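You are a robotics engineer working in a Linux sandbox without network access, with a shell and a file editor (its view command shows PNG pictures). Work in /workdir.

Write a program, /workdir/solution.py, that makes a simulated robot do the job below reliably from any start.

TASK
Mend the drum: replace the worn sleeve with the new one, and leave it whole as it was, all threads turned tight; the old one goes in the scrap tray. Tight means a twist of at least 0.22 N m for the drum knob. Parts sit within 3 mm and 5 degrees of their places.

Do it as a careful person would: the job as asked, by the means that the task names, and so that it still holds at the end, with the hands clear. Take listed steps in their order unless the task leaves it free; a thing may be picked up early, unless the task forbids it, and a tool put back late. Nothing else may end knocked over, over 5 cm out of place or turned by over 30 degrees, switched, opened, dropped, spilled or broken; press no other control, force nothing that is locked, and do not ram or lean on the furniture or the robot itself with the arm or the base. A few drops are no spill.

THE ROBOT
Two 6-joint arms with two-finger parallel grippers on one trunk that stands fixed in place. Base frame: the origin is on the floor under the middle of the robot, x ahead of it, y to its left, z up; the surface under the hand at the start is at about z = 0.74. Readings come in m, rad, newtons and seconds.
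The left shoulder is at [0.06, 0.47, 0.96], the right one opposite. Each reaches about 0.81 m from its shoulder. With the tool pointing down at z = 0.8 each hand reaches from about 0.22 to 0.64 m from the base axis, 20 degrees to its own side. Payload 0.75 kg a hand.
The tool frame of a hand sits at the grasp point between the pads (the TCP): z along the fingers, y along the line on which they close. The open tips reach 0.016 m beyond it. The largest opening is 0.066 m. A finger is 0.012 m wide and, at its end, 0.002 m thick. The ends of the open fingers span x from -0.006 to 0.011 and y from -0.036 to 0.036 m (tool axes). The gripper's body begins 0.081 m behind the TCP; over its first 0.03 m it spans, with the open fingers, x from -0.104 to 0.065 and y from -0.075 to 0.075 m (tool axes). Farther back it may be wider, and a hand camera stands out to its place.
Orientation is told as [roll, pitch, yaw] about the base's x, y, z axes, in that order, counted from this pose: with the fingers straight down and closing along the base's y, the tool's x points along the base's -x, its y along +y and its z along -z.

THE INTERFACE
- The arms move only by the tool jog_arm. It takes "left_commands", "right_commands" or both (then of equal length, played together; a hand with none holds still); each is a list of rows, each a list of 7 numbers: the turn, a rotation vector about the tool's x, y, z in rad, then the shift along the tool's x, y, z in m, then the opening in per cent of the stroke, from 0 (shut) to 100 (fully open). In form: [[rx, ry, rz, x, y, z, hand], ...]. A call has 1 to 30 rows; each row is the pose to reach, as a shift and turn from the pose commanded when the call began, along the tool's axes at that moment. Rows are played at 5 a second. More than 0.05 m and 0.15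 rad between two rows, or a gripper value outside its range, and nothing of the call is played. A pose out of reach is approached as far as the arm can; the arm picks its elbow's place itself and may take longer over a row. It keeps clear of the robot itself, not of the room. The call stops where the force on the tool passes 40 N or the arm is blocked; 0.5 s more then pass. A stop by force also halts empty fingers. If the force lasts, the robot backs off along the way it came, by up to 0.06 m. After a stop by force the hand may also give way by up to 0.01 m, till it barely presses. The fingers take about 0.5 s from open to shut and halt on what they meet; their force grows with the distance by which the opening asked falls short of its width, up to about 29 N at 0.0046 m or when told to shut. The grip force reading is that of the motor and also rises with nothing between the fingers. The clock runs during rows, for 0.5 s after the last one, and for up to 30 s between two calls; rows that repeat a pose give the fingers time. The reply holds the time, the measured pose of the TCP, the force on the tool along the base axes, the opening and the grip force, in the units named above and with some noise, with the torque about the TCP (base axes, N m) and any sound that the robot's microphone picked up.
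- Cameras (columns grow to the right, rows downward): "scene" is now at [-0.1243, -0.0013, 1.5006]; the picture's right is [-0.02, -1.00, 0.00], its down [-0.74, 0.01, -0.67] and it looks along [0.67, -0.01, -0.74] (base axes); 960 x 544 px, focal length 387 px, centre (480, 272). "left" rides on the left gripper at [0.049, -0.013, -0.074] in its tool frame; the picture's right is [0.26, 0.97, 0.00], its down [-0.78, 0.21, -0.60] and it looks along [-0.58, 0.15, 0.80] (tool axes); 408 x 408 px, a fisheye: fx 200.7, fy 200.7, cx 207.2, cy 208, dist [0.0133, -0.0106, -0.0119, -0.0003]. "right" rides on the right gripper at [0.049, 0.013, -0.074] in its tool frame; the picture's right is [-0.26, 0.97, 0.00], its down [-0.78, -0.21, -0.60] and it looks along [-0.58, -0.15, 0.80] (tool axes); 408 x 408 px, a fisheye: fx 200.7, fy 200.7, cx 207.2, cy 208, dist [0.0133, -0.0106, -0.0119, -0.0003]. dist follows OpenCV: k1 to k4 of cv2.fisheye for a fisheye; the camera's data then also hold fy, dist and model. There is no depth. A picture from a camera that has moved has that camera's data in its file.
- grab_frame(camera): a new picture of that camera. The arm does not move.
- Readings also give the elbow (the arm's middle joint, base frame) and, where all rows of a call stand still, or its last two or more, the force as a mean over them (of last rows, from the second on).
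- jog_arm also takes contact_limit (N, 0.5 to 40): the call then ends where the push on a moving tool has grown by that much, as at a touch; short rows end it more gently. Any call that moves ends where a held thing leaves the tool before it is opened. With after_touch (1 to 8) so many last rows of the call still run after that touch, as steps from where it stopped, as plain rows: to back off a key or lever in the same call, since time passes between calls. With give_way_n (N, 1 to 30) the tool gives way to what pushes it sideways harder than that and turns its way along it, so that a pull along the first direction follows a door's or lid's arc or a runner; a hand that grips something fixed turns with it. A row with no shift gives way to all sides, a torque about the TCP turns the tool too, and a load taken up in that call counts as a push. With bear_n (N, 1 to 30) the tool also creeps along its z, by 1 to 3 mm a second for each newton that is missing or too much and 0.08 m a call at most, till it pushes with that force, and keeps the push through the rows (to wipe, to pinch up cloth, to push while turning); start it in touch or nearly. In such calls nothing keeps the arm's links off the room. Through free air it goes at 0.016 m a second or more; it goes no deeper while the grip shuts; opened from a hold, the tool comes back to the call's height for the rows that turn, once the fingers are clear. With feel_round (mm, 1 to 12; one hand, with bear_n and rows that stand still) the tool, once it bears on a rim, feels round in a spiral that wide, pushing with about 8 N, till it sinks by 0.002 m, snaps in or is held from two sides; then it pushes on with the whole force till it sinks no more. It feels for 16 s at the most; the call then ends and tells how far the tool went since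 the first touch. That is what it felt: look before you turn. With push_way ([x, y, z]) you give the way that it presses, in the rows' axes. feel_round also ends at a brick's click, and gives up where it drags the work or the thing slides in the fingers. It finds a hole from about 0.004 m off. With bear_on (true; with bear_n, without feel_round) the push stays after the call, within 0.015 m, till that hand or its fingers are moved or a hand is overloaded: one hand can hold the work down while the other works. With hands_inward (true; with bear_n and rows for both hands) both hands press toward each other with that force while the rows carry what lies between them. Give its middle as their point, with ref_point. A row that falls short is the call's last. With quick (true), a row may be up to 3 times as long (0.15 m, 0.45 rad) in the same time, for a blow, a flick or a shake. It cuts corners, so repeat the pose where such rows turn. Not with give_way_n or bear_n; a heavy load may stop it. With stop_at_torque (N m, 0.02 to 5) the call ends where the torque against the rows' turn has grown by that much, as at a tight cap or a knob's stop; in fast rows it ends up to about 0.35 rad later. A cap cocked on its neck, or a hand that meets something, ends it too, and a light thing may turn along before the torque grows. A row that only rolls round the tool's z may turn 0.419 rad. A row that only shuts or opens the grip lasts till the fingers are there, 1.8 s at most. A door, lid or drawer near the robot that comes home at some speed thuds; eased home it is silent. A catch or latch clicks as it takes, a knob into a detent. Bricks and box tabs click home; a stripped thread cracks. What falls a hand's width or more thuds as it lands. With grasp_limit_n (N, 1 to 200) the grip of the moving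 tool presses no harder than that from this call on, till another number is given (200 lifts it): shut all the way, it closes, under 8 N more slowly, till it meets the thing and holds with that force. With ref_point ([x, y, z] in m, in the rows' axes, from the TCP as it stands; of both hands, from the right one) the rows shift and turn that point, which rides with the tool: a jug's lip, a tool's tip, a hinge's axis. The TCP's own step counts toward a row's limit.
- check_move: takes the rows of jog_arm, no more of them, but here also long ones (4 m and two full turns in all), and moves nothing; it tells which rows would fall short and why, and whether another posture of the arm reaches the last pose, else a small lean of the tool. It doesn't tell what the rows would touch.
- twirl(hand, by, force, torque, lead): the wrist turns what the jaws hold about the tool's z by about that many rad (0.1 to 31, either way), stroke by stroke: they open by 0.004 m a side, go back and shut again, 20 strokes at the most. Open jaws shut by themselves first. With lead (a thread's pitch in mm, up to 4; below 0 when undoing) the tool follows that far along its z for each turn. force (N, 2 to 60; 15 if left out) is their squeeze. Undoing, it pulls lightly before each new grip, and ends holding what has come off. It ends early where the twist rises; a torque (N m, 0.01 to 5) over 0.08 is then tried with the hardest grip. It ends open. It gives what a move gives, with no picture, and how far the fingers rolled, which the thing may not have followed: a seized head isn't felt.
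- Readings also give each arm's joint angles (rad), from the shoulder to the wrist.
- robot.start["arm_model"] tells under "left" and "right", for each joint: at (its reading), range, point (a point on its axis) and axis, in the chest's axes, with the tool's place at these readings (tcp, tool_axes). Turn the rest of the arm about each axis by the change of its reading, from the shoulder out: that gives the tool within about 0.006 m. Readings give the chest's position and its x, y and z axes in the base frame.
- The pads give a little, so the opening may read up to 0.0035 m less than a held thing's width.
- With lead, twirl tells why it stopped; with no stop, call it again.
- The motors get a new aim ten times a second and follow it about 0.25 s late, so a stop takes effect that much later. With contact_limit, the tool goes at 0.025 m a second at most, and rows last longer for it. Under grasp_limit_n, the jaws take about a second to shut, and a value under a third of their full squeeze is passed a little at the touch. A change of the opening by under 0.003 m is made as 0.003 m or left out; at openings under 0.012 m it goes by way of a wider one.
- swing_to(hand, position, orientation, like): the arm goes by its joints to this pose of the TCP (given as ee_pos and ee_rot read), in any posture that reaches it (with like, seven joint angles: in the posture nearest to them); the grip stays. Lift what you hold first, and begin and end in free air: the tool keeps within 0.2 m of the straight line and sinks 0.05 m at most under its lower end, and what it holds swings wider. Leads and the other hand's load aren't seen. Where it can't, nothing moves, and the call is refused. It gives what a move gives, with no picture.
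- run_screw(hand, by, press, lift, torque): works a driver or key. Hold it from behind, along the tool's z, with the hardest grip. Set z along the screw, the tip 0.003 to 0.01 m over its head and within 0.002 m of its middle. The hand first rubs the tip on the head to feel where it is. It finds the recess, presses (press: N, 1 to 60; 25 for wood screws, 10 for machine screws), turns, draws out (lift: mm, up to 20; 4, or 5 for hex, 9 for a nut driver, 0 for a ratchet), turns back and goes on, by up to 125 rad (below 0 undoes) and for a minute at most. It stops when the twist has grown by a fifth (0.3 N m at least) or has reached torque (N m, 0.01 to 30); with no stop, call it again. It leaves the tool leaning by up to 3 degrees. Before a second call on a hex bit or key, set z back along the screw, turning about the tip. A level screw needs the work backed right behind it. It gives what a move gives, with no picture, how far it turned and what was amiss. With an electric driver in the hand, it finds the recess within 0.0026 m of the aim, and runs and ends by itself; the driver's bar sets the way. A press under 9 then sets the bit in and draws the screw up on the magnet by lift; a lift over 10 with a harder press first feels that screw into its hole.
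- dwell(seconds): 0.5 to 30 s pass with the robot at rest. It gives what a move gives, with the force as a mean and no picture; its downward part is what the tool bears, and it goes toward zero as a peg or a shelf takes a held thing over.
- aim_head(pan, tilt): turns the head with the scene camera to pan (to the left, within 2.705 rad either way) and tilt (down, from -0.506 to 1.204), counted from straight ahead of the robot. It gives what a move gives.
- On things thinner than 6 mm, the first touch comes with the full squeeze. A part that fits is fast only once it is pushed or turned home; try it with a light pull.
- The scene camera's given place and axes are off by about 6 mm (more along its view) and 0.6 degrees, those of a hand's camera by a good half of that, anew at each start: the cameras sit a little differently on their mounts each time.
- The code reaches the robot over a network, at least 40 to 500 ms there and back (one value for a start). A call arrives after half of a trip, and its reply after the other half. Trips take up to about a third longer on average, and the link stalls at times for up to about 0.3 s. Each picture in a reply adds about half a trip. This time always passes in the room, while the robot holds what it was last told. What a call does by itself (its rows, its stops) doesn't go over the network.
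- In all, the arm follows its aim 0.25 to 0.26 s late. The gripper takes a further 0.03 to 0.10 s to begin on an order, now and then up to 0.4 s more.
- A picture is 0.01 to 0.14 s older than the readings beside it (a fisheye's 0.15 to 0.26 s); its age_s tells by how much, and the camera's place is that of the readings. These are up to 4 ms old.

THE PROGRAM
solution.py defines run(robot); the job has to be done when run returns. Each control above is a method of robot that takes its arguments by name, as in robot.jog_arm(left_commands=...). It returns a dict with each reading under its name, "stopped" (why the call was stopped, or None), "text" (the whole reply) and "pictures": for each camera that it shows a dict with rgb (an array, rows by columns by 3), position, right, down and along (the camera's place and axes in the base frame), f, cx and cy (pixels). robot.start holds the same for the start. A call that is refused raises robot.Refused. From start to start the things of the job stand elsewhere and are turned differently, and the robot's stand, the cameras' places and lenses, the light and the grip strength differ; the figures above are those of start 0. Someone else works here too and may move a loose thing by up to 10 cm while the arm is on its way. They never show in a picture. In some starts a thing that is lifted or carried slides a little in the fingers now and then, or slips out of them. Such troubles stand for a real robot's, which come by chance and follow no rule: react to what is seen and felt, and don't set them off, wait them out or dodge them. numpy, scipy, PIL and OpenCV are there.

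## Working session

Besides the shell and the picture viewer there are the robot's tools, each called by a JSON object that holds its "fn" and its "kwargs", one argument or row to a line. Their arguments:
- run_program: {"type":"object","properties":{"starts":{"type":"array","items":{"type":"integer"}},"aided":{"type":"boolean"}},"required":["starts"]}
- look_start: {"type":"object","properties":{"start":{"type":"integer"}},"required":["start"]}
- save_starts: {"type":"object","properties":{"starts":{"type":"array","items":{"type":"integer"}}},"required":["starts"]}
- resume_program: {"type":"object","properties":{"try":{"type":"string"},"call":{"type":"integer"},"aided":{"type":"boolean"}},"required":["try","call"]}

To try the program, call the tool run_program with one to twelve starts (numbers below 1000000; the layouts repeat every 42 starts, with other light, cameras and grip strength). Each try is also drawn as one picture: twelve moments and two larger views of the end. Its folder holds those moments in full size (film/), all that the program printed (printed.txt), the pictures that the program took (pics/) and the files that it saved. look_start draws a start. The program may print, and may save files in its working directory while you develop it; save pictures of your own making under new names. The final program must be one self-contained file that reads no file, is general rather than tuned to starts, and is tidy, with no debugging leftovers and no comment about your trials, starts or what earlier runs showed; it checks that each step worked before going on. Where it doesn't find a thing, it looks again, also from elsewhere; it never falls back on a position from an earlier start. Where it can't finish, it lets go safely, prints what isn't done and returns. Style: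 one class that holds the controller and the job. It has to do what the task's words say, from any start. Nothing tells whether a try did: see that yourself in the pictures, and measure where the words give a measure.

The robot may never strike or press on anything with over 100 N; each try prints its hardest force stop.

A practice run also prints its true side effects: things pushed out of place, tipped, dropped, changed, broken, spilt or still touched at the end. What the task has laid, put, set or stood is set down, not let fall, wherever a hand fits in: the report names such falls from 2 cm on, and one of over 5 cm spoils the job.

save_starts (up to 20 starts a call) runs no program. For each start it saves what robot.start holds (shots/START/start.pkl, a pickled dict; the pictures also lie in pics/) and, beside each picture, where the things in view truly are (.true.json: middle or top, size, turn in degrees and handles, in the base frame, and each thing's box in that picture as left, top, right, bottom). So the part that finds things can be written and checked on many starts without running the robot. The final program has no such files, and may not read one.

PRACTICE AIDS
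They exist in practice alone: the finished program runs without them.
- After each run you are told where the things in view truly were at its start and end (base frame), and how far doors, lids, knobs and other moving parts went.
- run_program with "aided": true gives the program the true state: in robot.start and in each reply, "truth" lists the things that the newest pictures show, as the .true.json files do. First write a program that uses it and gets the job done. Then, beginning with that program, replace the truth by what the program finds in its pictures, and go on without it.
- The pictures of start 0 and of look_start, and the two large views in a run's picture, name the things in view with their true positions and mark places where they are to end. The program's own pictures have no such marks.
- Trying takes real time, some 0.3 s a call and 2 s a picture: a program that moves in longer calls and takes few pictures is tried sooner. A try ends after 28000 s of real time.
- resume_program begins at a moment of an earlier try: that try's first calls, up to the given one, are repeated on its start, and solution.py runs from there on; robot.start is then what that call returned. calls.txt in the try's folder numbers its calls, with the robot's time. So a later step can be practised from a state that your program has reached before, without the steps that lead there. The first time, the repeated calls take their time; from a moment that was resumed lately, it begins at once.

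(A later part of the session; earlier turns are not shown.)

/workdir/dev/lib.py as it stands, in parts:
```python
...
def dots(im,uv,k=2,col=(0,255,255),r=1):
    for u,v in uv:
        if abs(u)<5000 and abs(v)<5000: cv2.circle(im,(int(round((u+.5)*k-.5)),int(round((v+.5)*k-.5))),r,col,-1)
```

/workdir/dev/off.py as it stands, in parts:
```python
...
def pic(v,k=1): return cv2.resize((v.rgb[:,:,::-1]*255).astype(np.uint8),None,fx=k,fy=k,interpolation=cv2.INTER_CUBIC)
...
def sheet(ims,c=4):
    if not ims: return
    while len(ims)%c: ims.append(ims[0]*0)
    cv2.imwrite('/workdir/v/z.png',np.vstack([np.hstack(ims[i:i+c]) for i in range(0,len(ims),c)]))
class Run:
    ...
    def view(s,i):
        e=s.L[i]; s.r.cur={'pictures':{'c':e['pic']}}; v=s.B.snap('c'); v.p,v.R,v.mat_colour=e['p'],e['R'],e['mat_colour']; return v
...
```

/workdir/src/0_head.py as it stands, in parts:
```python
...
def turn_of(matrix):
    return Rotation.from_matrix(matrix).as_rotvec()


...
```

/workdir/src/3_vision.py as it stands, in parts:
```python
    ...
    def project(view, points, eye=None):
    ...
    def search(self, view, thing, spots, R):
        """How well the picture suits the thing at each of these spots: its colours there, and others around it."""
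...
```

```bash
cd /workdir && cat src/5_job.py src/9_dev.py
```

```text
    # ------------------------------------------------------------------ taking and leaving parts

    def close_in(self, arm, thing, lean):
        """Bring the open hand just over the thing, following it if it is moved; returns the tool's axes."""
        height = 0.08
        for _ in range(8):
            R = self.approach(arm, thing, thing.p, lean, True)
            if R is None:
                raise LookupError(f"the {thing.name} has to be taken another way")
            p, before = self.grasp_point(thing, thing.p, R), (thing.p, thing.R)
            if thing.place == "post":
                p[2] = SPINDLE_Z + 0.005
            self.travel(arm, p + UP * height, R)
            self.locate(self.look(arm), thing)
            shift, spin = size(thing.p - before[0]), abs(wrap(turn_of(thing.R @ before[1].T)[2], np.pi / 3))
            if shift < 0.004 and spin < 0.1 and height < 0.05:
                return R
            height = 0.036 if shift < 0.03 else 0.08
        raise LookupError(f"the {thing.name} does not keep still")

    def hold(self, arm, thing):
        """Check that the shut fingers have the thing."""
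        if abs(arm.width - thing.width) > 0.004:
            raise LookupError(f"the fingers missed the {thing.name}")
        p, R = self.pose(arm)
        thing.held = R.T @ (thing.p - p) * [1, 0, 1], R.T @ thing.R
        arm.load, thing.place = thing, "hand"

    def pick(self, arm, thing, lean):
        if arm.opening < 100:
            self.release(arm)
        R = self.close_in(arm, thing, lean)
        p, from_post = self.grasp_point(thing, thing.p, R), thing.place == "post"
        self.move(arm, p * FLAT + UP * min(self.pose(arm)[0][2], SPINDLE_Z + 0.025), R)
        self.move(arm, p + UP * 0.006, R)
        self.locate(self.look(arm), thing)
        if size(self.grasp_point(thing, thing.p, R) - p) > 0.008:
            raise LookupError(f"the {thing.name} has been moved")
        self.settle(arm, self.grasp_point(thing, thing.p, R), R, 0.0015)
        self.grip(arm, 0, grasp_limit_n=15 if thing.half > 0.015 else 200)
        self.say(arm, "gripped " + thing.name)  #DEV
        self.hold(arm, thing)
        self.lift(arm, from_post)

    def lift(self, arm, from_post):
        thing, (p, R) = arm.load, self.pose(arm)
        rise = SPINDLE_Z + 0.012 + thing.half - thing.p[2] if from_post else 0.02
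        if not self.move(arm, p + UP * rise, R, step=0.007, free=False):
            raise LookupError(f"the {thing.name} does not come up")
        self.gauge(arm, self.look(arm))

    @staticmethod
    def carrying_pose(arm, p, R):
        """The tool's pose near R with the held part upright at p."""
        offset, axes = arm.load.held
        R = turn(np.cross(R @ axes[:, 2], UP)) @ R
        return p - R @ offset, R

    def set_down(self, arm, spot, lean):
        """Stand the held part at a spot on the mat, or without one in the tray."""
        thing, in_tray = arm.load, spot is None
        for _ in range(4):
            p = self.target(thing, "tray") if in_tray else spot
            R = self.approach(arm, thing, p, lean)
            if R is None:
                raise LookupError("the place is out of reach")
            self.travel(arm, *self.carrying_pose(arm, p + UP * (0.09 if in_tray else 0.02), R))
            view = self.look(arm)
            self.gauge(arm, view)
            if not in_tray:
                break
            self.locate(view, self.tray)
            if size(self.target(thing, "tray") - p) < 0.008:
                p = self.target(thing, "tray")
                self.move(arm, *self.carrying_pose(arm, p + UP * 0.035, R))
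                break
        else:
            raise LookupError("the tray does not keep still")
        self.move(arm, *self.carrying_pose(arm, p - UP * 0.003, R), step=0.006, free=False)
        self.say(arm, "down")  #DEV
        self.release(arm, thing.width + 0.012)
        tcp, R = self.pose(arm)
        thing.p, thing.R, thing.place = p, np.eye(3), "tray" if in_tray else "mat"
        self.move(arm, tcp + UP * 0.045, R)
        self.locate(self.look(arm), thing)

    def put_on(self, arm, lean):
        """Slip the held part over the core or the spindle, and down till it rests."""
        thing = arm.load
        for _ in range(4):
            p = self.on_post(SPINDLE_Z - MAT_Z + 0.012 + thing.half)
            R = self.approach(arm, thing, self.on_post(thing.seat), lean)
            if R is None:
                raise LookupError("the post is out of reach")
            self.travel(arm, *self.carrying_pose(arm, p, R))
            view = self.look(arm)
            self.gauge(arm, view)
            self.locate(view, self.post)
            if size((self.post.p - p) * FLAT) < 0.004:
                break
        rest = thing.seat + (THREAD if thing is self.knob else 0)
        height = thing.entry
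        for sweep in (0.0015, 0.002, 0.003, 0.004):
            self.move(arm, *self.carrying_pose(arm, self.on_post(height + 0.004), R))
            view = self.look(arm)
            self.gauge(arm, view)
            self.locate(view, self.post)
            self.settle(arm, *self.carrying_pose(arm, self.on_post(height + 0.003), R), 0.0008)
            self.say(arm, "over")  #DEV
            height = self.work_down(arm, R, rest, sweep)
            if height < rest + 0.0025:
                break
        else:
            raise LookupError(f"the {thing.name} does not go on")
        thing.p, thing.place = self.on_post(rest), "post"
        if thing is not self.knob:
            self.release(arm)
            self.move(arm, self.pose(arm)[0] * FLAT + UP * (SPINDLE_Z + 0.025), R)

    def work_down(self, arm, R, rest, sweep):
        """Lower the held part; where it catches, slide it to and fro across the post's axis. Returns its height."""
        height, offset = self.load_height(arm), np.zeros(3)
        for _ in range(12):
            if offset.any():
                goal = height - 0.004
            else:
                goal = max(height - (0.08 if rest + 0.02 < height < arm.load.entry - 0.004 else 0.01), rest - 0.004)
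            self.move(arm, *self.carrying_pose(arm, self.on_post(goal) + offset, R),
                      step=0.002 if offset.any() else 0.005, free=False)
            self.say(arm, f"work {goal:.4f}")  #DEV
            last, height = height, self.load_height(arm)
            if height < rest + 0.0025:
                break
            if height > goal + 0.0025 and (height > last - 0.0015 or not offset.any()):
                p, axes = self.pose(arm)
                offset = turn(UP * 0.3) @ unit((self.post.p - p - axes @ arm.load.held[0]) * FLAT) * sweep
            else:
                offset = np.zeros(3)
        return height

    def load_height(self, arm):
        p, R = self.pose(arm)
        return self.height(p + R @ arm.load.held[0])

    def bring(self, thing, goal):
        while thing.place != goal:
            self.glance()
            arm, lean, spot = self.plan(thing, goal)
            self.note("PLAN", thing.name, goal, arm.name, lean, spot)  #DEV
            self.pick(arm, thing, lean)
            if spot is None and goal == "post":
                self.put_on(arm, lean)
            else:
                self.set_down(arm, spot, lean)

    # ------------------------------------------------------------------ the knob

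    def knob_range(self, arm):
        """The least lean with which the arm can turn the knob, and how far it can then roll to either side."""
        p = self.on_post(self.knob.seat + THREAD)
        for lean in LEANS:
            for limit in np.arange(2.6, 1.0, -0.1):
                R = self.attitude(arm, p, limit, lean)
                if self.overreach(arm, self.grasp_point(self.knob, p, R), R) < (0.0 if lean else 0.008):
                    return lean, limit
        raise RuntimeError("the knob is out of reach")

    def knob_lean(self):
        return max(self.knob_range(self.fitter)[0], self.plan(self.knob, "mat")[1])

    def swing(self, arm, angle, lean, step=0.4, press=0.0, **options):
        """Turn the hand about the knob's axis, anticlockwise from above; False if it was stopped."""
        count = int(abs(angle) / (min(step, 0.1) if lean else step)) + 1
        angles = np.arange(1, count + 1) * angle / count
        if not lean:
            aims = arm.aim - np.outer(angles, np.eye(6)[5]) * np.sign(arm.axes[5] @ arm.tool[:, 2])
            return self.play(arm, [[0, 0, -a, 0, 0, 0] for a in angles], aims, **options)
        p, R = self.pose(arm)
        pivot = p + 0.01 * R[:, 2]
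        poses = [(pivot + Q @ (p - pivot) - UP * press, Q @ R) for Q in turn(np.outer(angles, UP))]
        return self.follow(arm, poses, free=arm.opening > 0, **options)

    def seize_knob(self, arm, way):
        """Take the knob by its flats at the start of a stroke; returns the lean and the stroke's angle."""
        knob = self.knob
        lean, limit = self.knob_range(arm)
        roll = self.roll_of(arm, knob.p, self.pose(arm)[1])
        self.release(arm, 0.06)
        self.swing(arm, -way * ((limit + way * roll) // knob.period) * knob.period, lean)
        before = knob.p
        self.locate(self.look(arm), knob)
        if size((knob.p - before) * FLAT) > 0.008:
            raise LookupError("the post has been moved")
        roll = self.roll_of(arm, knob.p, self.pose(arm)[1])
        roll += wrap(self.roll_of(arm, knob.p, knob.R) - roll, knob.period)
        R = self.attitude(arm, knob.p, roll, lean)
        self.settle(arm, self.grasp_point(knob, knob.p, R), R, 0.0013)
        self.grip(arm, 0, grasp_limit_n=200)
        if abs(arm.width - knob.width) > 0.004:
            raise LookupError("the fingers missed the knob")
        return lean, way * limit - roll

    def unscrew(self):
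        arm, knob = self.fitter, self.knob
        if knob.place != "post":
            return
        self.close_in(arm, knob, self.knob_lean())
        turned = 0.0
        while turned < 2 * np.pi * (THREAD + 0.003) / PITCH:
            lean, angle = self.seize_knob(arm, 1)
            press = 0.002 if turned else 0.009
            self.nudge(arm, -press)
            if not turned:
                self.swing(arm, 0.3, lean, 0.05, press)
                self.say(arm, "crack")  #DEV
                turned, angle = 0.3, angle - 0.3
            self.swing(arm, angle, lean, press=0.002)
            turned += angle
            if turned > 2 * np.pi * THREAD / PITCH:
                rise = self.nudge(arm, 0.005)
                self.say(arm, f"pull {turned / 6.283:.2f} {rise * 1e3:.1f}")  #DEV
                if rise > 0.0025:
                    p, R = self.pose(arm)
                    knob.p, knob.R = p + 0.01 * R[:, 2] - UP * knob.pinch, self.attitude(arm, p, self.roll_of(arm, p, R)) @ DOWN
                    spot = self.plan(knob, "mat")[2]
                    self.hold(arm, knob)
                    self.lift(arm, True)
                    self.set_down(arm, spot, lean)
                    return
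                self.nudge(arm, -0.001 - rise)
        raise RuntimeError("the knob does not come off")

    def wind_up(self, arm):
        """Bear down and add twist in small steps; True if the knob holds against it."""
        self.nudge(arm, -0.009)
        twists = []
        for _ in range(9):
            p, R = self.pose(arm)
            Q = turn(-0.015 * UP)
            self.send(arm, [arm.aim + self.joints_for(arm, p + 0.01 * (R - Q @ R)[:, 2], Q @ R, arm.q) - arm.q])
            twists.append(arm.twist)
            if min(twists[-2:]) > TIGHT:
                break
        self.say(arm, f"wind {twists}")  #DEV
        return min(twists[-2:]) > TIGHT

    def screw(self):
        arm, knob = self.fitter, self.knob
        self.bring(knob, "post")
        if not arm.load:
            self.close_in(arm, knob, self.knob_lean())
        heights = []
        for _ in range(50):
            lean, angle = self.seize_knob(arm, -1)
            heights.append(self.height(knob.p) - knob.seat)
            late = heights[-1] < 0.0035
            press = 0.009 if late else 0.004
            self.nudge(arm, -press)
            free = self.swing(arm, angle, lean, 0.18 if late else 0.4, press, stop_at_torque=0.25)
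            self.say(arm, f"screw {heights[-1] * 1e3:.1f}")  #DEV
            if (not free or arm.twist > 0.35) and self.wind_up(arm):
                break
        else:
            raise RuntimeError("the knob does not get tight")
        self.release(arm)
        self.nudge(arm, 0.03)
        self.locate(self.look(arm), knob)
        self.note("FINAL", self.height(knob.p) - knob.seat)  #DEV

    # ------------------------------------------------------------------ the job

    def get_ready(self):
        for arm in self.arms:
            self.calibrate_mount(arm)
            self.park(arm)
        self.take(self.robot.aim_head(pan=0.15, tilt=0.9))
        if not self.find_mat():
            raise RuntimeError("the mat is nowhere to be seen")
        self.take_stock()
        self.fitter = min(self.arms, key=lambda arm: size(arm.points[1] - self.post.p))
        for arm in sorted(self.arms, key=lambda arm: arm is self.fitter):
            way = (self.mat.p - arm.points[1]) * FLAT
            p = arm.points[1] + unit(way) * min(size(way), 0.5) + UP * 0.07
            self.travel(arm, p, self.attitude(arm, p))
            self.look(arm)

    def recover(self):
        """Get the hands free and clear, and see afresh where things are."""
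        for arm in self.arms:
            if arm.load:
                thing, lean = arm.load, np.arcsin(size(arm.load.held[1][:2, 2]))
                self.lift(arm, True)
                self.set_down(arm, next(spot for spot in self.free_spots(thing, thing.p)
                                        if self.approach(arm, thing, spot, lean) is not None), lean)
            elif arm.opening < 100:
                self.release(arm)
        self.take_stock()

    def attempt(self, step, *args):
        trouble = None
        for _ in range(5):
            try:
                if trouble:
                    self.recover()
                return step(*args)
            except LookupError as error:
                trouble = error
                self.trouble()  #DEV
        raise RuntimeError(trouble)

    def mend(self):
        self.get_ready()
        self.attempt(self.unscrew)
        for thing, goal in ((self.knob, "mat"), (self.flange, "mat"), (self.blue, "mat"), (self.worn, "tray"),
                            (self.new, "post"), (self.blue, "post"), (self.flange, "post")):
            self.attempt(self.bring, thing, goal)
        self.attempt(self.screw)
        self.park(self.fitter)


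import pickle, traceback
np.set_printoptions(suppress=True, linewidth=200, precision=3)
NAMES={'post':'drum setting post','scrap tray':'scrap tray','knob':'drum knob','flange':'thick alloy flange','blue sleeve':'blue fine sleeve','worn sleeve':'worn sleeve','new sleeve':'new sleeve'}
class Spy:
    def __init__(s,robot): s.r=robot; s.start=robot.start; s.Refused=robot.Refused; s.T={}; s.n=0; s.t=0; s.pics=0; s.eat(robot.start)
    def eat(s,r):
        for t in r.get('truth',[]):
            if 'centre' in t: s.T[t['name']]=t
        s.t=r.get('time',s.t); s.last=r
    def __getattr__(s,k):
        def f(**a):
            s.n+=1; r=getattr(s.r,k)(**a); s.eat(r); return r
        return f
class Dev(DrumMender):
    def __init__(s,robot): s.out=open('notes.txt','w'); s.log=[]; super().__init__(Spy(robot))
    def note(s,*a): print(f'{s.robot.n} t{s.robot.t:.0f}',*a,file=s.out,flush=True)
    def snap(s,camera):
        v=super().snap(camera); v.k=len(s.log); s.log.append((s.robot.last['pictures'][camera],v,dict(s.robot.T))); return v
    def tr(s,c):
        m=s.robot.T.get('sanding drum parts board')
        return s.mat.p+s.mat.R@turn(-UP*np.radians(m['yaw']+90))@(np.array(c)-np.r_[m['centre'][:2],MAT_Z]) if m else np.array(c)
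    def seen(s,v,th,fit):
        t=s.robot.T.get(NAMES[th.name]); o=[]
        if t: o=['true',t['centre'],t.get('yaw'),t.get('tilt')]
        if th.place=='hand': o+=['held',(th.held[0]*1e3).round(1),np.degrees(th.held[1][:2,2]).round(1)]
        s.note(f'  pic{v.k} m{v.fit.quality:.2f}',th.name,(fit.p*1e3).round(1),f'q{fit.quality:.2f}',*o)
    def heard(s,arm,r):
        extra=[l for l in r['text'].split('\n') if l and not l.startswith(('left','right','chest','head','time','stops so'))]
        if extra: s.note('HEARD',extra,r[arm.name+'_wrist_force'])
    def say(s,arm,tag):
        p,R=s.pose(arm); o=[]
        if arm.load: o=['load-post',((p+R@arm.load.held[0]-s.post.p*FLAT)*1e3).round(1)]
        s.note(tag,(p*1e3).round(1),np.degrees(R[:2,2]).round(1),f'roll {s.roll_of(arm,p,R):.3f} w',arm.width,'Fz',arm.push,'Tz',arm.twist,*o)
    def trouble(s):
        import sys; e=sys.exc_info(); w=[f.name for f in traceback.extract_tb(e[2])]; s.note('TROUBLE',repr(e[1]),w); print('TROUBLE',s.robot.n,repr(e[1])); s.where(*NAMES)
    def where(s,*names):
        if not s.robot.T: return
        s.robot.grab_frame(camera='scene'); T=s.robot.T
        s.note('TRUTH',*[f"{n} {T[NAMES[n]]['centre']} {T[NAMES[n]].get('yaw')} {T[NAMES[n]].get('tilt')};" for n in names if NAMES[n] in T])
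def run(robot):
    s=Dev(robot)
    try: s.mend()
    except Exception: s.note(traceback.format_exc()); print(traceback.format_exc()[-300:])
    pickle.dump(dict(mat=(s.mat.p,s.mat.R),log=[dict(pic=p,p=v.p,R=v.R,T=T,mat_colour=v.mat_colour) for p,v,T in s.log]),open('log.pkl','wb'))
```

```bash
cd /workdir && ls runs | tail -20; ls runs/014_start12; cut -c1-230 runs/014_start12/notes.txt | tail -40
```

```text
009_start0
009_start1
009_start10
010_start10
010_start20
010_start28
010_start3
011_start10
012_start10
013_start10
013_start15
013_start6
014_start12
014_start2
014_start24
014_start26
014_start3
014_start5
014_start7
014_start8
calls.txt
film
film.png
log.pkl
notes.txt
pics
printed.txt
solution.py
176 t236   pic46 m0.13 worn sleeve [421.9 202.5 802.1] q0.43 true [0.411, 0.202, 0.802] -136.0 0 held [ 5.   0.  15.4] [-32.2   0.3]
177 t236 Traceback (most recent call last):
  File "solution.py", line 1075, in run
    try: s.mend()
         ~~~~~~^^
  File "solution.py", line 1029, in mend
    self.attempt(self.bring, thing, goal)
    ~~~~~~~~~~~~^^^^^^^^^^^^^^^^^^^^^^^^^
  File "solution.py", line 1018, in attempt
    return step(*args)
  File "solution.py", line 867, in bring
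    self.set_down(arm, spot, lean)
    ~~~~~~~~~~~~~^^^^^^^^^^^^^^^^^
  File "solution.py", line 780, in set_down
    self.travel(arm, *self.carrying_pose(arm, p + UP * (0.09 if in_tray else 0.02), R))
    ~~~~~~~~~~~^^^^^^^^^^^^^^^^^^^^^^^^^^^^^^^^^^^^^^^^^^^^^^^^^^^^^^^^^^^^^^^^^^^^^^^^
  File "solution.py", line 302, in travel
    self.fly(arm, p, R)
    ~~~~~~~~^^^^^^^^^^^
  File "solution.py", line 321, in fly
    if self.follow(arm, poses[1:]):
       ~~~~~~~~~~~^^^^^^^^^^^^^^^^
  File "solution.py", line 266, in follow
    if not self.send(arm, aims[first:first + 24], **options):
           ~~~~~~~~~^^^^^^^^^^^^^^^^^^^^^^^^^^^^^^^^^^^^^^^^
  File "solution.py", line 248, in send
    return self.play(arm, [np.r_[turn_of(R0.T @ R), R0.T @ (p - p0)] for p, R in poses], aims, **options)
           ~~~~~~~~~^^^^^^^^^^^^^^^^^^^^^^^^^^^^^^^^^^^^^^^^^^^^^^^^^^^^^^^^^^^^^^^^^^^^^^^^^^^^^^^^^^^^^
  File "solution.py", line 229, in play
    reply = self.robot.jog_arm(**{arm.name + "_commands": rows}, **options)
  File "solution.py", line 1045, in f
    s.n+=1; r=getattr(s.r,k)(**a); s.eat(r); return r
              ~~~~~~~~~~~~~~^^^^^
           ~~~~~~~~~~~~^^
Refused: row 6 steps farther than a row can; nothing moved
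```

```bash
cd /workdir && cut -c1-230 runs/014_start26/notes.txt | head -60
```

```text
1 t0 mount [ 4.467  2.991 -3.958 -1.422  0.806 -2.324] 1.0
3 t3 mount [ 2.818  1.154 -0.509 -2.425  2.756  4.398] 1.0
7 t9   pic3 m0.57 post [382.   79.1 757.3] q0.82 true [0.382, 0.078, 0.816] -81.0 0
7 t9   pic3 m0.57 scrap tray [ 364.2 -149.   767.3] q0.94 true [0.369, -0.149, 0.764] -93.0 0
7 t9   pic3 m0.57 new sleeve [250.5 177.6 766.8] q0.69 true [0.251, 0.177, 0.769] -106.0 0
14 t26   pic6 m0.38 post [380.7  74.5 759.8] q0.75 true [0.382, 0.078, 0.816] -81.0 0
14 t26   pic6 m0.38 knob [382.2  77.6 876.7] q0.99 true [0.382, 0.078, 0.88] -81.0 0
16 t29   pic7 m0.43 post [381.5  84.1 759.3] q0.79 true [0.382, 0.078, 0.816] -81.0 0
16 t29   pic7 m0.43 knob [382.6  85.5 878.1] q0.97 true [0.382, 0.078, 0.88] -81.0 0
18 t30   pic8 m0.42 post [382.1  85.1 757.9] q0.76 true [0.382, 0.078, 0.816] -81.0 0
18 t30   pic8 m0.42 knob [383.1  86.3 877. ] q0.97 true [0.382, 0.078, 0.88] -81.0 0
21 t33   pic9 m0.31 post [381.   68.4 757.2] q0.75 true [0.382, 0.078, 0.816] -81.0 0
21 t33   pic9 m0.31 knob [384.   64.2 876.3] q0.98 true [0.382, 0.078, 0.88] -81.0 0
21 t33 TROUBLE LookupError('the post has been moved') ['attempt', 'unscrew', 'seize_knob']
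22 t33 TRUTH post [0.382, 0.078, 0.816] -81.0 0; scrap tray [0.369, -0.149, 0.764] -93.0 0; knob [0.382, 0.078, 0.88] -81.0 0; flange [0.382, 0.078, 0.864] -81.0 0; blue sleeve [0.382, 0.078, 0.839] -81.0 0; worn sleeve [0.382, 0.
26 t42   pic10 m0.38 post [382.3  79.3 757.3] q0.83 true [0.382, 0.078, 0.816] -81.0 0
26 t42   pic10 m0.38 scrap tray [ 364.7 -148.7  767.2] q0.94 true [0.369, -0.149, 0.764] -93.0 0
26 t42   pic10 m0.38 new sleeve [251.  177.6 766.9] q0.70 true [0.251, 0.177, 0.769] -106.0 0
28 t47   pic11 m0.36 post [382.2  70.3 757. ] q0.78 true [0.382, 0.078, 0.816] -81.0 0
28 t47   pic11 m0.36 knob [385.1  66.2 876.1] q0.98 true [0.382, 0.078, 0.88] -81.0 0
30 t48   pic12 m0.26 post [382.7  69.3 755.8] q0.69 true [0.382, 0.078, 0.816] -81.0 0
30 t48   pic12 m0.26 knob [385.5  65.3 874.9] q0.98 true [0.382, 0.078, 0.88] -81.0 0
33 t51   pic13 m0.32 post [381.1  64.8 756.6] q0.71 true [0.382, 0.078, 0.816] -81.0 0
33 t51   pic13 m0.32 knob [384.5  59.6 874.8] q0.94 true [0.382, 0.078, 0.88] -81.0 0
41 t61 crack [385.2  59.9 883.9] [ 0.4 -0.6] roll -1.252 w 0.0352 Fz 16.0 Tz -0.13
45 t67   pic14 m0.29 post [380.8  64.  757.3] q0.68 true [0.382, 0.078, 0.816] -81.0 0
45 t67   pic14 m0.29 knob [382.   62.5 876.4] q0.24 true [0.382, 0.078, 0.881] 155.0 0
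45 t67 TROUBLE LookupError('the knob is not where it was') ['attempt', 'unscrew', 'seize_knob', 'locate']
46 t67 TRUTH post [0.382, 0.078, 0.816] -81.0 0; scrap tray [0.369, -0.149, 0.764] -93.0 0; knob [0.382, 0.078, 0.881] 155.0 0; flange [0.382, 0.078, 0.864] -76.0 0; blue sleeve [0.382, 0.078, 0.839] -80.0 0; worn sleeve [0.382, 0
50 t76   pic15 m0.37 post [382.9  79.5 756.7] q0.83 true [0.382, 0.078, 0.816] -81.0 0
50 t76   pic15 m0.37 scrap tray [ 364.7 -148.7  767.2] q0.94 true [0.369, -0.149, 0.764] -93.0 0
50 t76   pic15 m0.37 new sleeve [251.  177.8 766.9] q0.68 true [0.251, 0.177, 0.769] -106.0 0
52 t82   pic16 m0.36 post [382.5  66.3 756.6] q0.83 true [0.382, 0.078, 0.816] -81.0 0
52 t82   pic16 m0.36 knob [385.4  61.3 876.1] q0.98 true [0.382, 0.078, 0.881] 155.0 0
54 t85   pic17 m0.42 post [383.   66.5 756.1] q0.75 true [0.382, 0.078, 0.816] -81.0 0
54 t85   pic17 m0.42 knob [385.5  61.7 875.9] q0.98 true [0.382, 0.078, 0.881] 155.0 0
57 t88   pic18 m0.31 post [380.8  63.1 757.2] q0.74 true [0.382, 0.078, 0.816] -81.0 0
57 t88   pic18 m0.31 knob [383.6  57.4 876.7] q0.97 true [0.382, 0.078, 0.881] 155.0 0
61 t94 crack [384.6  58.1 885.7] [0.7 0. ] roll -1.326 w 0.0354 Fz 18.5 Tz -0.15
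65 t101   pic19 m0.29 post [381.   61.6 757.3] q0.71 true [0.382, 0.078, 0.816] -81.0 0
65 t101   pic19 m0.29 knob [384.   59.4 879.8] q0.23 true [0.382, 0.078, 0.882] 37.0 0
65 t101 TROUBLE LookupError('the knob is not where it was') ['attempt', 'unscrew', 'seize_knob', 'locate']
66 t101 TRUTH post [0.382, 0.078, 0.816] -81.0 0; scrap tray [0.369, -0.149, 0.764] -93.0 0; knob [0.382, 0.078, 0.882] 37.0 0; flange [0.382, 0.078, 0.864] -82.0 0; blue sleeve [0.382, 0.078, 0.839] -80.0 0; worn sleeve [0.382, 0
70 t110   pic20 m0.38 post [382.9  79.3 756.7] q0.86 true [0.382, 0.078, 0.816] -81.0 0
70 t110   pic20 m0.38 scrap tray [ 364.7 -148.6  767. ] q0.96 true [0.369, -0.149, 0.764] -93.0 0
70 t110   pic20 m0.38 new sleeve [250.8 177.5 766.8] q0.69 true [0.251, 0.177, 0.769] -106.0 0
72 t115   pic21 m0.52 post [383.2  63.6 755.6] q0.78 true [0.382, 0.078, 0.816] -81.0 0
72 t115   pic21 m0.52 knob [386.3  57.6 877.4] q0.98 true [0.382, 0.078, 0.882] 37.0 0
74 t117   pic22 m0.43 post [383.3  62.3 756.3] q0.78 true [0.382, 0.078, 0.816] -81.0 0
74 t117   pic22 m0.43 knob [386.   56.5 877.1] q0.98 true [0.382, 0.078, 0.882] 37.0 0
77 t119   pic23 m0.30 post [380.8  61.5 756.4] q0.71 true [0.382, 0.078, 0.816] -81.0 0
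77 t119   pic23 m0.30 knob [383.6  54.9 876.9] q0.85 true [0.382, 0.078, 0.882] 37.0 0
82 t126 crack [384.4  55.1 887. ] [0.4 0.1] roll -1.278 w 0.0352 Fz 19.2 Tz -0.16
86 t133   pic24 m0.22 post [381.2  60.  758.1] q0.68 true [0.382, 0.078, 0.816] -81.0 0
86 t133   pic24 m0.22 knob [382.3  58.1 879.2] q0.22 true [0.382, 0.078, 0.883] -85.0 0
86 t133 TROUBLE LookupError('the knob is not where it was') ['attempt', 'unscrew', 'seize_knob', 'locate']
87 t133 TRUTH post [0.382, 0.078, 0.816] -81.0 0; scrap tray [0.369, -0.15, 0.764] -93.0 0; knob [0.382, 0.078, 0.883] -85.0 0; flange [0.382, 0.078, 0.864] -84.0 0; blue sleeve [0.382, 0.078, 0.839] -80.0 0; worn sleeve [0.382, 0
91 t142   pic25 m0.39 post [383.2  79.2 756.4] q0.86 true [0.382, 0.078, 0.816] -81.0 0
91 t142   pic25 m0.39 scrap tray [ 364.7 -148.6  767. ] q0.94 true [0.369, -0.15, 0.764] -93.0 0
91 t142   pic25 m0.39 new sleeve [251.2 178.2 766.8] q0.68 true [0.251, 0.177, 0.769] -106.0 0
```

```bash
cd /workdir && cat dev/off.py dev/mont.py; python dev/mont.py 3 1.2 014_start26:4,5,6,7,9,14
```

```text
import sys; sys.path.insert(0,'/workdir/dev')
import glob,pickle,time,numpy as np
from lib import start,truth,dots
src=''.join(open(f).read() for f in sorted(glob.glob('/workdir/src/[0-8]_*.py')))
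exec(src)
np.set_printoptions(suppress=True,linewidth=200,precision=2)
NAMES={'post':'drum setting post','scrap tray':'scrap tray','knob':'drum knob','flange':'thick alloy flange','blue sleeve':'blue fine sleeve','worn sleeve':'worn sleeve','new sleeve':'new sleeve'}
class Rb:
    def __init__(s,d): s.start=d; s.cur=d
    def grab_frame(s,camera): return s.cur
class Off(DrumMender):
    def note(s,*a): s.noted=a
def setmat(B,T):
    m=T['sanding drum parts board'];B.mat.p=np.array([*m['centre'][:2],MAT_Z]);B.mat.R=turn(UP*np.radians(m['yaw']+90))
def pic(v,k=1): return cv2.resize((v.rgb[:,:,::-1]*255).astype(np.uint8),None,fx=k,fy=k,interpolation=cv2.INTER_CUBIC)
def draw(B,im,k=1): dots(im,B.last_fit.uv,k); dots(im,B.last_fit.hit,k,(0,0,255))
def sheet(ims,c=4):
    if not ims: return
    while len(ims)%c: ims.append(ims[0]*0)
    cv2.imwrite('/workdir/v/z.png',np.vstack([np.hstack(ims[i:i+c]) for i in range(0,len(ims),c)]))
class Run:
    def __init__(s,name):
        d=pickle.load(open(f'/workdir/runs/{name}/log.pkl','rb')); s.L=d['log']; s.r=Rb(start(0)); s.B=Off(s.r); s.B.mat.p,s.B.mat.R=d['mat']; s.M=s.L[0]['T'].get('sanding drum parts board')
    def view(s,i):
        e=s.L[i]; s.r.cur={'pictures':{'c':e['pic']}}; v=s.B.snap('c'); v.p,v.R,v.mat_colour=e['p'],e['R'],e['mat_colour']; return v
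    def true(s,i,th):
        t=s.L[i]['T'][NAMES[th.name]]; Q=s.B.mat.R@turn(-UP*np.radians(s.M['yaw']+90))
        return s.B.mat.p+Q@(np.array(t['centre'])-np.r_[s.M['centre'][:2],MAT_Z]),Q@turn(UP*np.radians(t['yaw'] or 0))
import sys,cv2,numpy as np,pickle
# mont.py cols scale run:idx,idx ...
cols=int(sys.argv[1]);k=float(sys.argv[2]);ims=[]
for a in sys.argv[3:]:
    d,idx=a.split(':'); L=pickle.load(open('/workdir/runs/'+d+'/log.pkl','rb'))['log']
    for n in idx.split(','):
        im=L[int(n)]['pic']['rgb'][:,:,::-1]
        if im.shape[0]>408: im=im[100:508,276:684]
        im=cv2.resize(im,None,fx=k,fy=k,interpolation=cv2.INTER_CUBIC); cv2.putText(im,d[9:]+':'+str(int(n)%len(L)),(5,25),0,0.7,(0,255,255),2); ims.append(im)
while len(ims)%cols: ims.append(ims[0]*0)
cv2.imwrite('/workdir/v/z.png',np.vstack([np.hstack(ims[i:i+cols]) for i in range(0,len(ims),cols)]))
```

View /workdir/v/z.png

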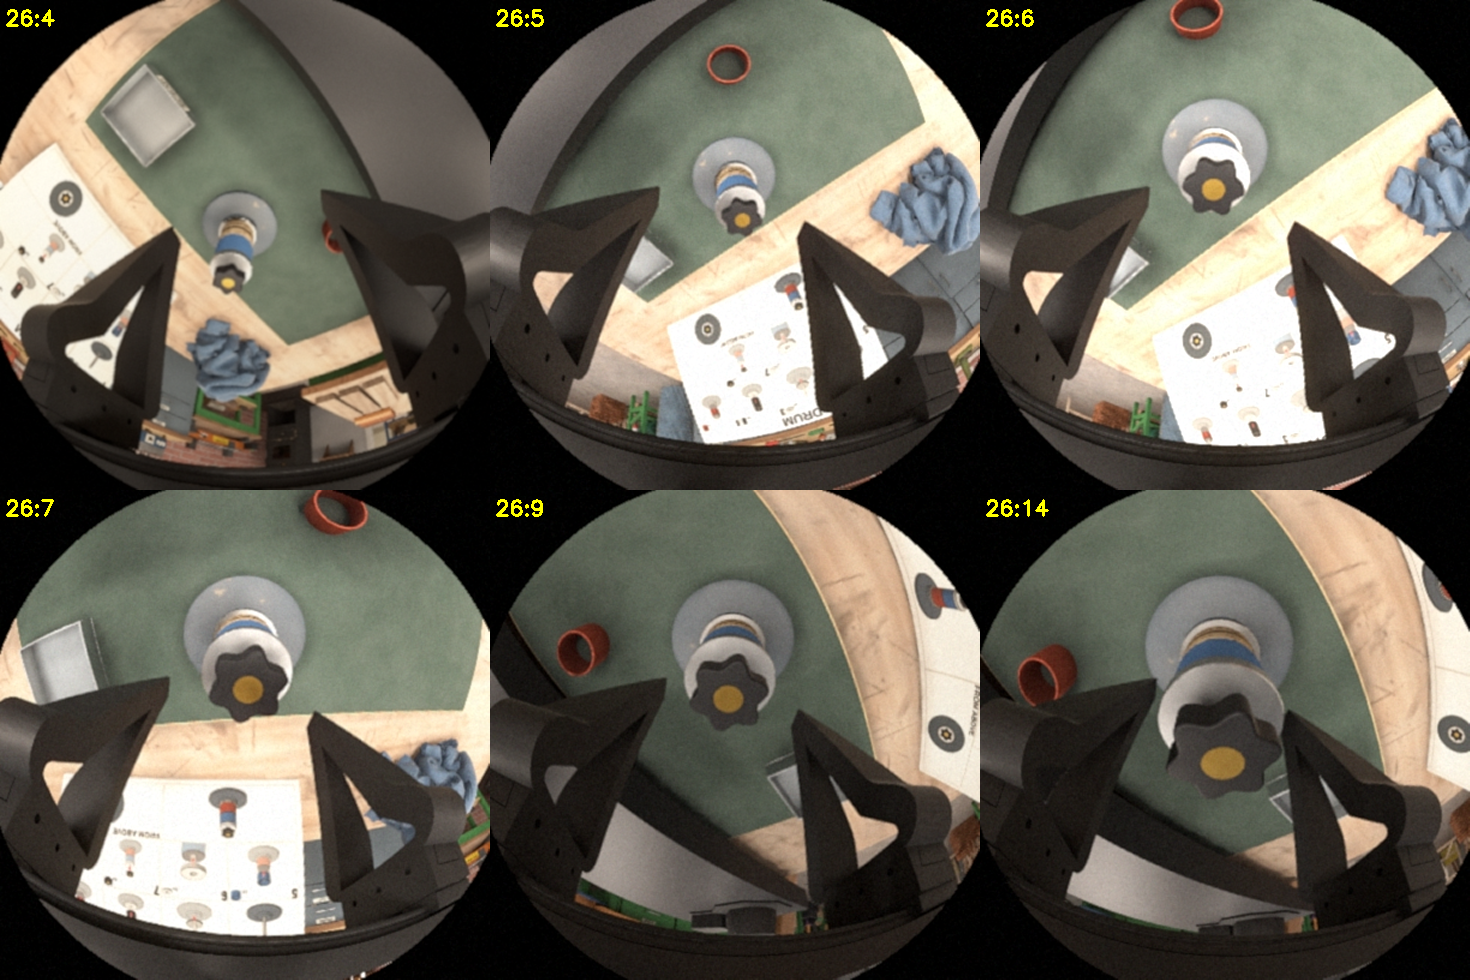

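```bash
cd /workdir && cat > /tmp/m1.py <<'E'
exec(open('/workdir/dev/off.py').read())
import sys
name=sys.argv[1]; r=Run(name); B=r.B; ims=[]
print(B.mat.p, turn_of(B.mat.R), r.M)
for i in map(int,sys.argv[2].split(',')):
    v=r.view(i); k=1.2; im=pic(v,k)
    dots(im,B.project(v,B.mat.p+B.mat.edges.points@B.mat.R.T),k,(0,0,255))
    if im.shape[0]>500: im=cv2.resize(im[:, 200:950],(490,490))
    ims.append(im)
sheet(ims,3)
E
python /tmp/m1.py 014_start26 3,4,5,6,7,9
```

```text
[0.32 0.1  0.75] [-0.    0.   -0.06] {'name': 'sanding drum parts board', 'centre': [0.323, 0.104, 0.745], 'size': [0.68, 0.33, 0.01], 'yaw': -93.0, 'tilt': 0, 'foot_top_z': [0.74, 0.75]}
```

View /workdir/v/z.png

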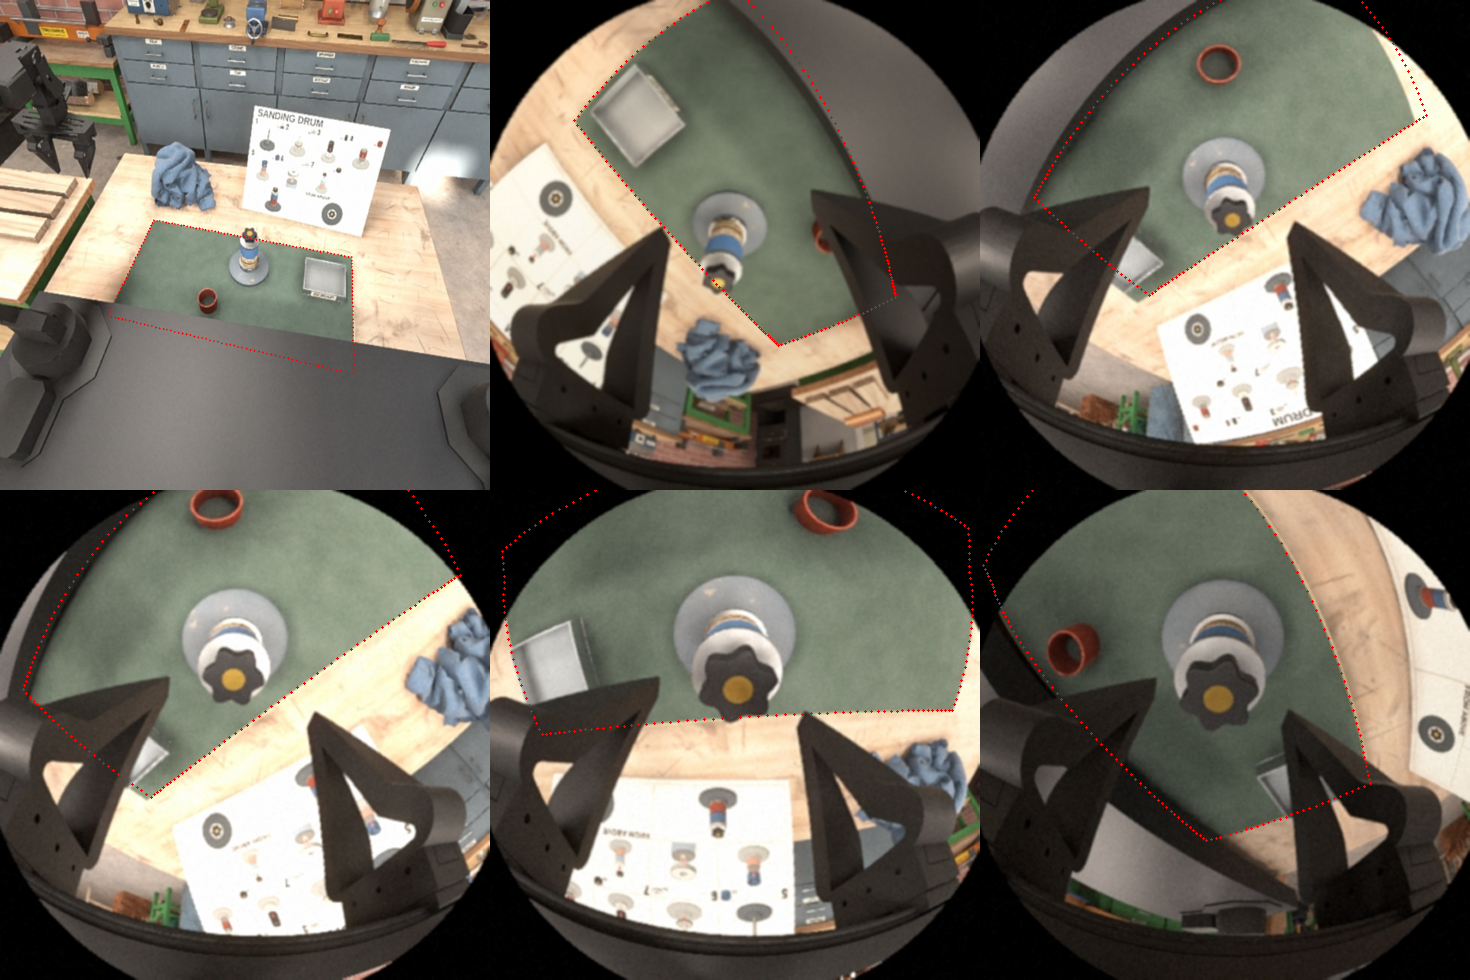

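```bash
cd /workdir && cat > /tmp/s1.py <<'E'
import re,glob,numpy as np,sys
np.set_printoptions(suppress=True,linewidth=200,precision=1)
for f in sorted(glob.glob('runs/'+sys.argv[1]+'/notes.txt')):
    P={};K={};Q=[]
    for l in open(f):
        m=re.search(r'pic(\d+) m([\d.]+) (post|knob) \[([^\]]*)\] q([\d.]+)',l)
        if m and 'held' not in l:
            (P if m[3]=='post' else K)[m[1]]=np.array(m[4].split(),float); Q.append(float(m[2]))
    d=np.array([K[k]-P[k] for k in K if k in P]); p=np.array(list(P.values()))
    if len(d): print(f[5:-10],len(d),'mean',d.mean(0)[:2],'sd',d.std(0)[:2],'max',np.abs(d).max(0)[:2],'post sd',p.std(0),'mq',np.round(np.percentile(Q,[10,50,90]),2))
E
python /tmp/s1.py '01[34]*'; cut -c1-230 runs/014_start12/notes.txt | grep -n -A14 'PLAN worn' | head -40
```

```text
013_start10 22 mean [-2.1  0. ] sd [0.3 0.3] max [3.1 0.9] post sd [1.  0.5 0. ] mq [0.2 0.2 0.2]
013_start15 12 mean [ 0.2 -0.5] sd [0.3 0.3] max [0.7 0.9] post sd [0.3 1.  0. ] mq [0.3 0.4 0.6]
013_start6 22 mean [-0.8  0.1] sd [0.9 0.6] max [2.1 0.7] post sd [0.7 0.7 0. ] mq [0.4 0.5 0.6]
014_start12 13 mean [-6.6 10. ] sd [14.  33.3] max [ 54.9 125.2] post sd [2.1 1.3 2. ] mq [0.1 0.4 0.7]
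014_start2 23 mean [-0.3  0. ] sd [0.4 0.8] max [1.5 1.1] post sd [0.7 0.6 0.6] mq [0.4 0.6 0.6]
014_start24 43 mean [-1.2  0.4] sd [0.3 0.5] max [1.5 1.2] post sd [1.7 1.1 0.5] mq [0.3 0.4 0.5]
014_start26 20 mean [ 2.5 -3.6] sd [0.8 2.8] max [3.4 6.6] post sd [1.  8.  1.1] mq [0.3 0.4 0.5]
014_start3 24 mean [-4.1 -4.4] sd [17.5 21.4] max [ 88.1 107.2] post sd [1.1 0.7 0.7] mq [0.4 0.5 0.6]
014_start5 24 mean [-4.   4.9] sd [16.4 21.4] max [ 82.5 107.5] post sd [0.9 0.5 1.1] mq [0.3 0.4 0.5]
014_start7 23 mean [-1.1  0.5] sd [0.9 0.5] max [2.7 1.1] post sd [1.1 0.7 0.6] mq [0.2 0.3 0.4]
014_start8 23 mean [ 0.2 -0. ] sd [0.5 0.6] max [2.  0.7] post sd [0.5 0.6 0.6] mq [0.4 0.5 0.6]
54:141 t193 PLAN worn sleeve tray left 0.6 None
55-144 t198   pic36 m0.57 post [424.6 202.2 760.7] q0.80 true [0.412, 0.202, 0.816] -136.0 0
56-146 t199   pic37 m0.53 post [427.  200.1 757.8] q0.75 true [0.412, 0.202, 0.816] -136.0 0
57-148 t200   pic38 m0.54 post [425.2 201.2 760.7] q0.78 true [0.412, 0.202, 0.816] -136.0 0
58-151 t204   pic39 m0.16 post [425.3 200.1 760. ] q0.76 true [0.412, 0.202, 0.816] -136.0 0
59-156 t209 TROUBLE LookupError('the hand did not get to its place') ['attempt', 'bring', 'pick', 'settle']
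60-157 t209 TRUTH post [0.412, 0.202, 0.816] -136.0 0; scrap tray [0.491, -0.063, 0.764] -91.0 0; knob [0.36, 0.328, 0.761] -7.0 0; flange [0.458, 0.331, 0.755] -122.0 0; blue sleeve [0.536, 0.272, 0.769] -123.0 0; worn sleeve [0.411
61-160 t215   pic40 m0.57 post [431.7 202.9 756.3] q0.85 true [0.412, 0.202, 0.816] -136.0 0
62-160 t215   pic40 m0.57 scrap tray [506.5 -63.4 767. ] q0.96 true [0.491, -0.063, 0.764] -91.0 0
63-160 t215   pic40 m0.57 knob [376.8 328.1 762.4] q0.56 true [0.36, 0.328, 0.761] -7.0 0
64-160 t215   pic40 m0.57 flange [474.1 330.8 756.3] q1.00 true [0.458, 0.331, 0.755] -122.0 0
65-160 t215   pic40 m0.57 blue sleeve [555.5 273.1 768.1] q0.49 true [0.536, 0.272, 0.769] -123.0 0
66:161 t215 PLAN worn sleeve tray left 0.6 None
67-162 t222 HEARD ['stopped in row 23 (left hand): the force on the tool passed its limit at 57 N (the readings are from after the stop); the commanded pose is now the measured one'] [-12.6, 3.1, 13.7]
68-164 t226   pic42 m0.58 post [425.5 201.  760.3] q0.82 true [0.412, 0.202, 0.816] -136.0 0
69-166 t227   pic43 m0.53 post [426.6 198.1 757.7] q0.80 true [0.412, 0.202, 0.816] -136.0 0
70-168 t228   pic44 m0.54 post [425.  200.1 760.5] q0.76 true [0.412, 0.202, 0.816] -136.0 0
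71-171 t232   pic45 m0.18 post [425.1 201.  760.4] q0.75 true [0.412, 0.202, 0.816] -136.0 0
72-174 t235 gripped worn sleeve [421.  203.1 816.9] [ 25.8 -19.2] roll -0.011 w 0.0497 Fz 5.0 Tz 0.09
73-176 t236   pic46 m0.13 worn sleeve [421.9 202.5 802.1] q0.43 true [0.411, 0.202, 0.802] -136.0 0 held [ 5.   0.  15.4] [-32.2   0.3]
74-177 t236 Traceback (most recent call last):
75-  File "solution.py", line 1075, in run
76-    try: s.mend()
77-         ~~~~~~^^
78-  File "solution.py", line 1029, in mend
79-    self.attempt(self.bring, thing, goal)
80-    ~~~~~~~~~~~~^^^^^^^^^^^^^^^^^^^^^^^^^
```

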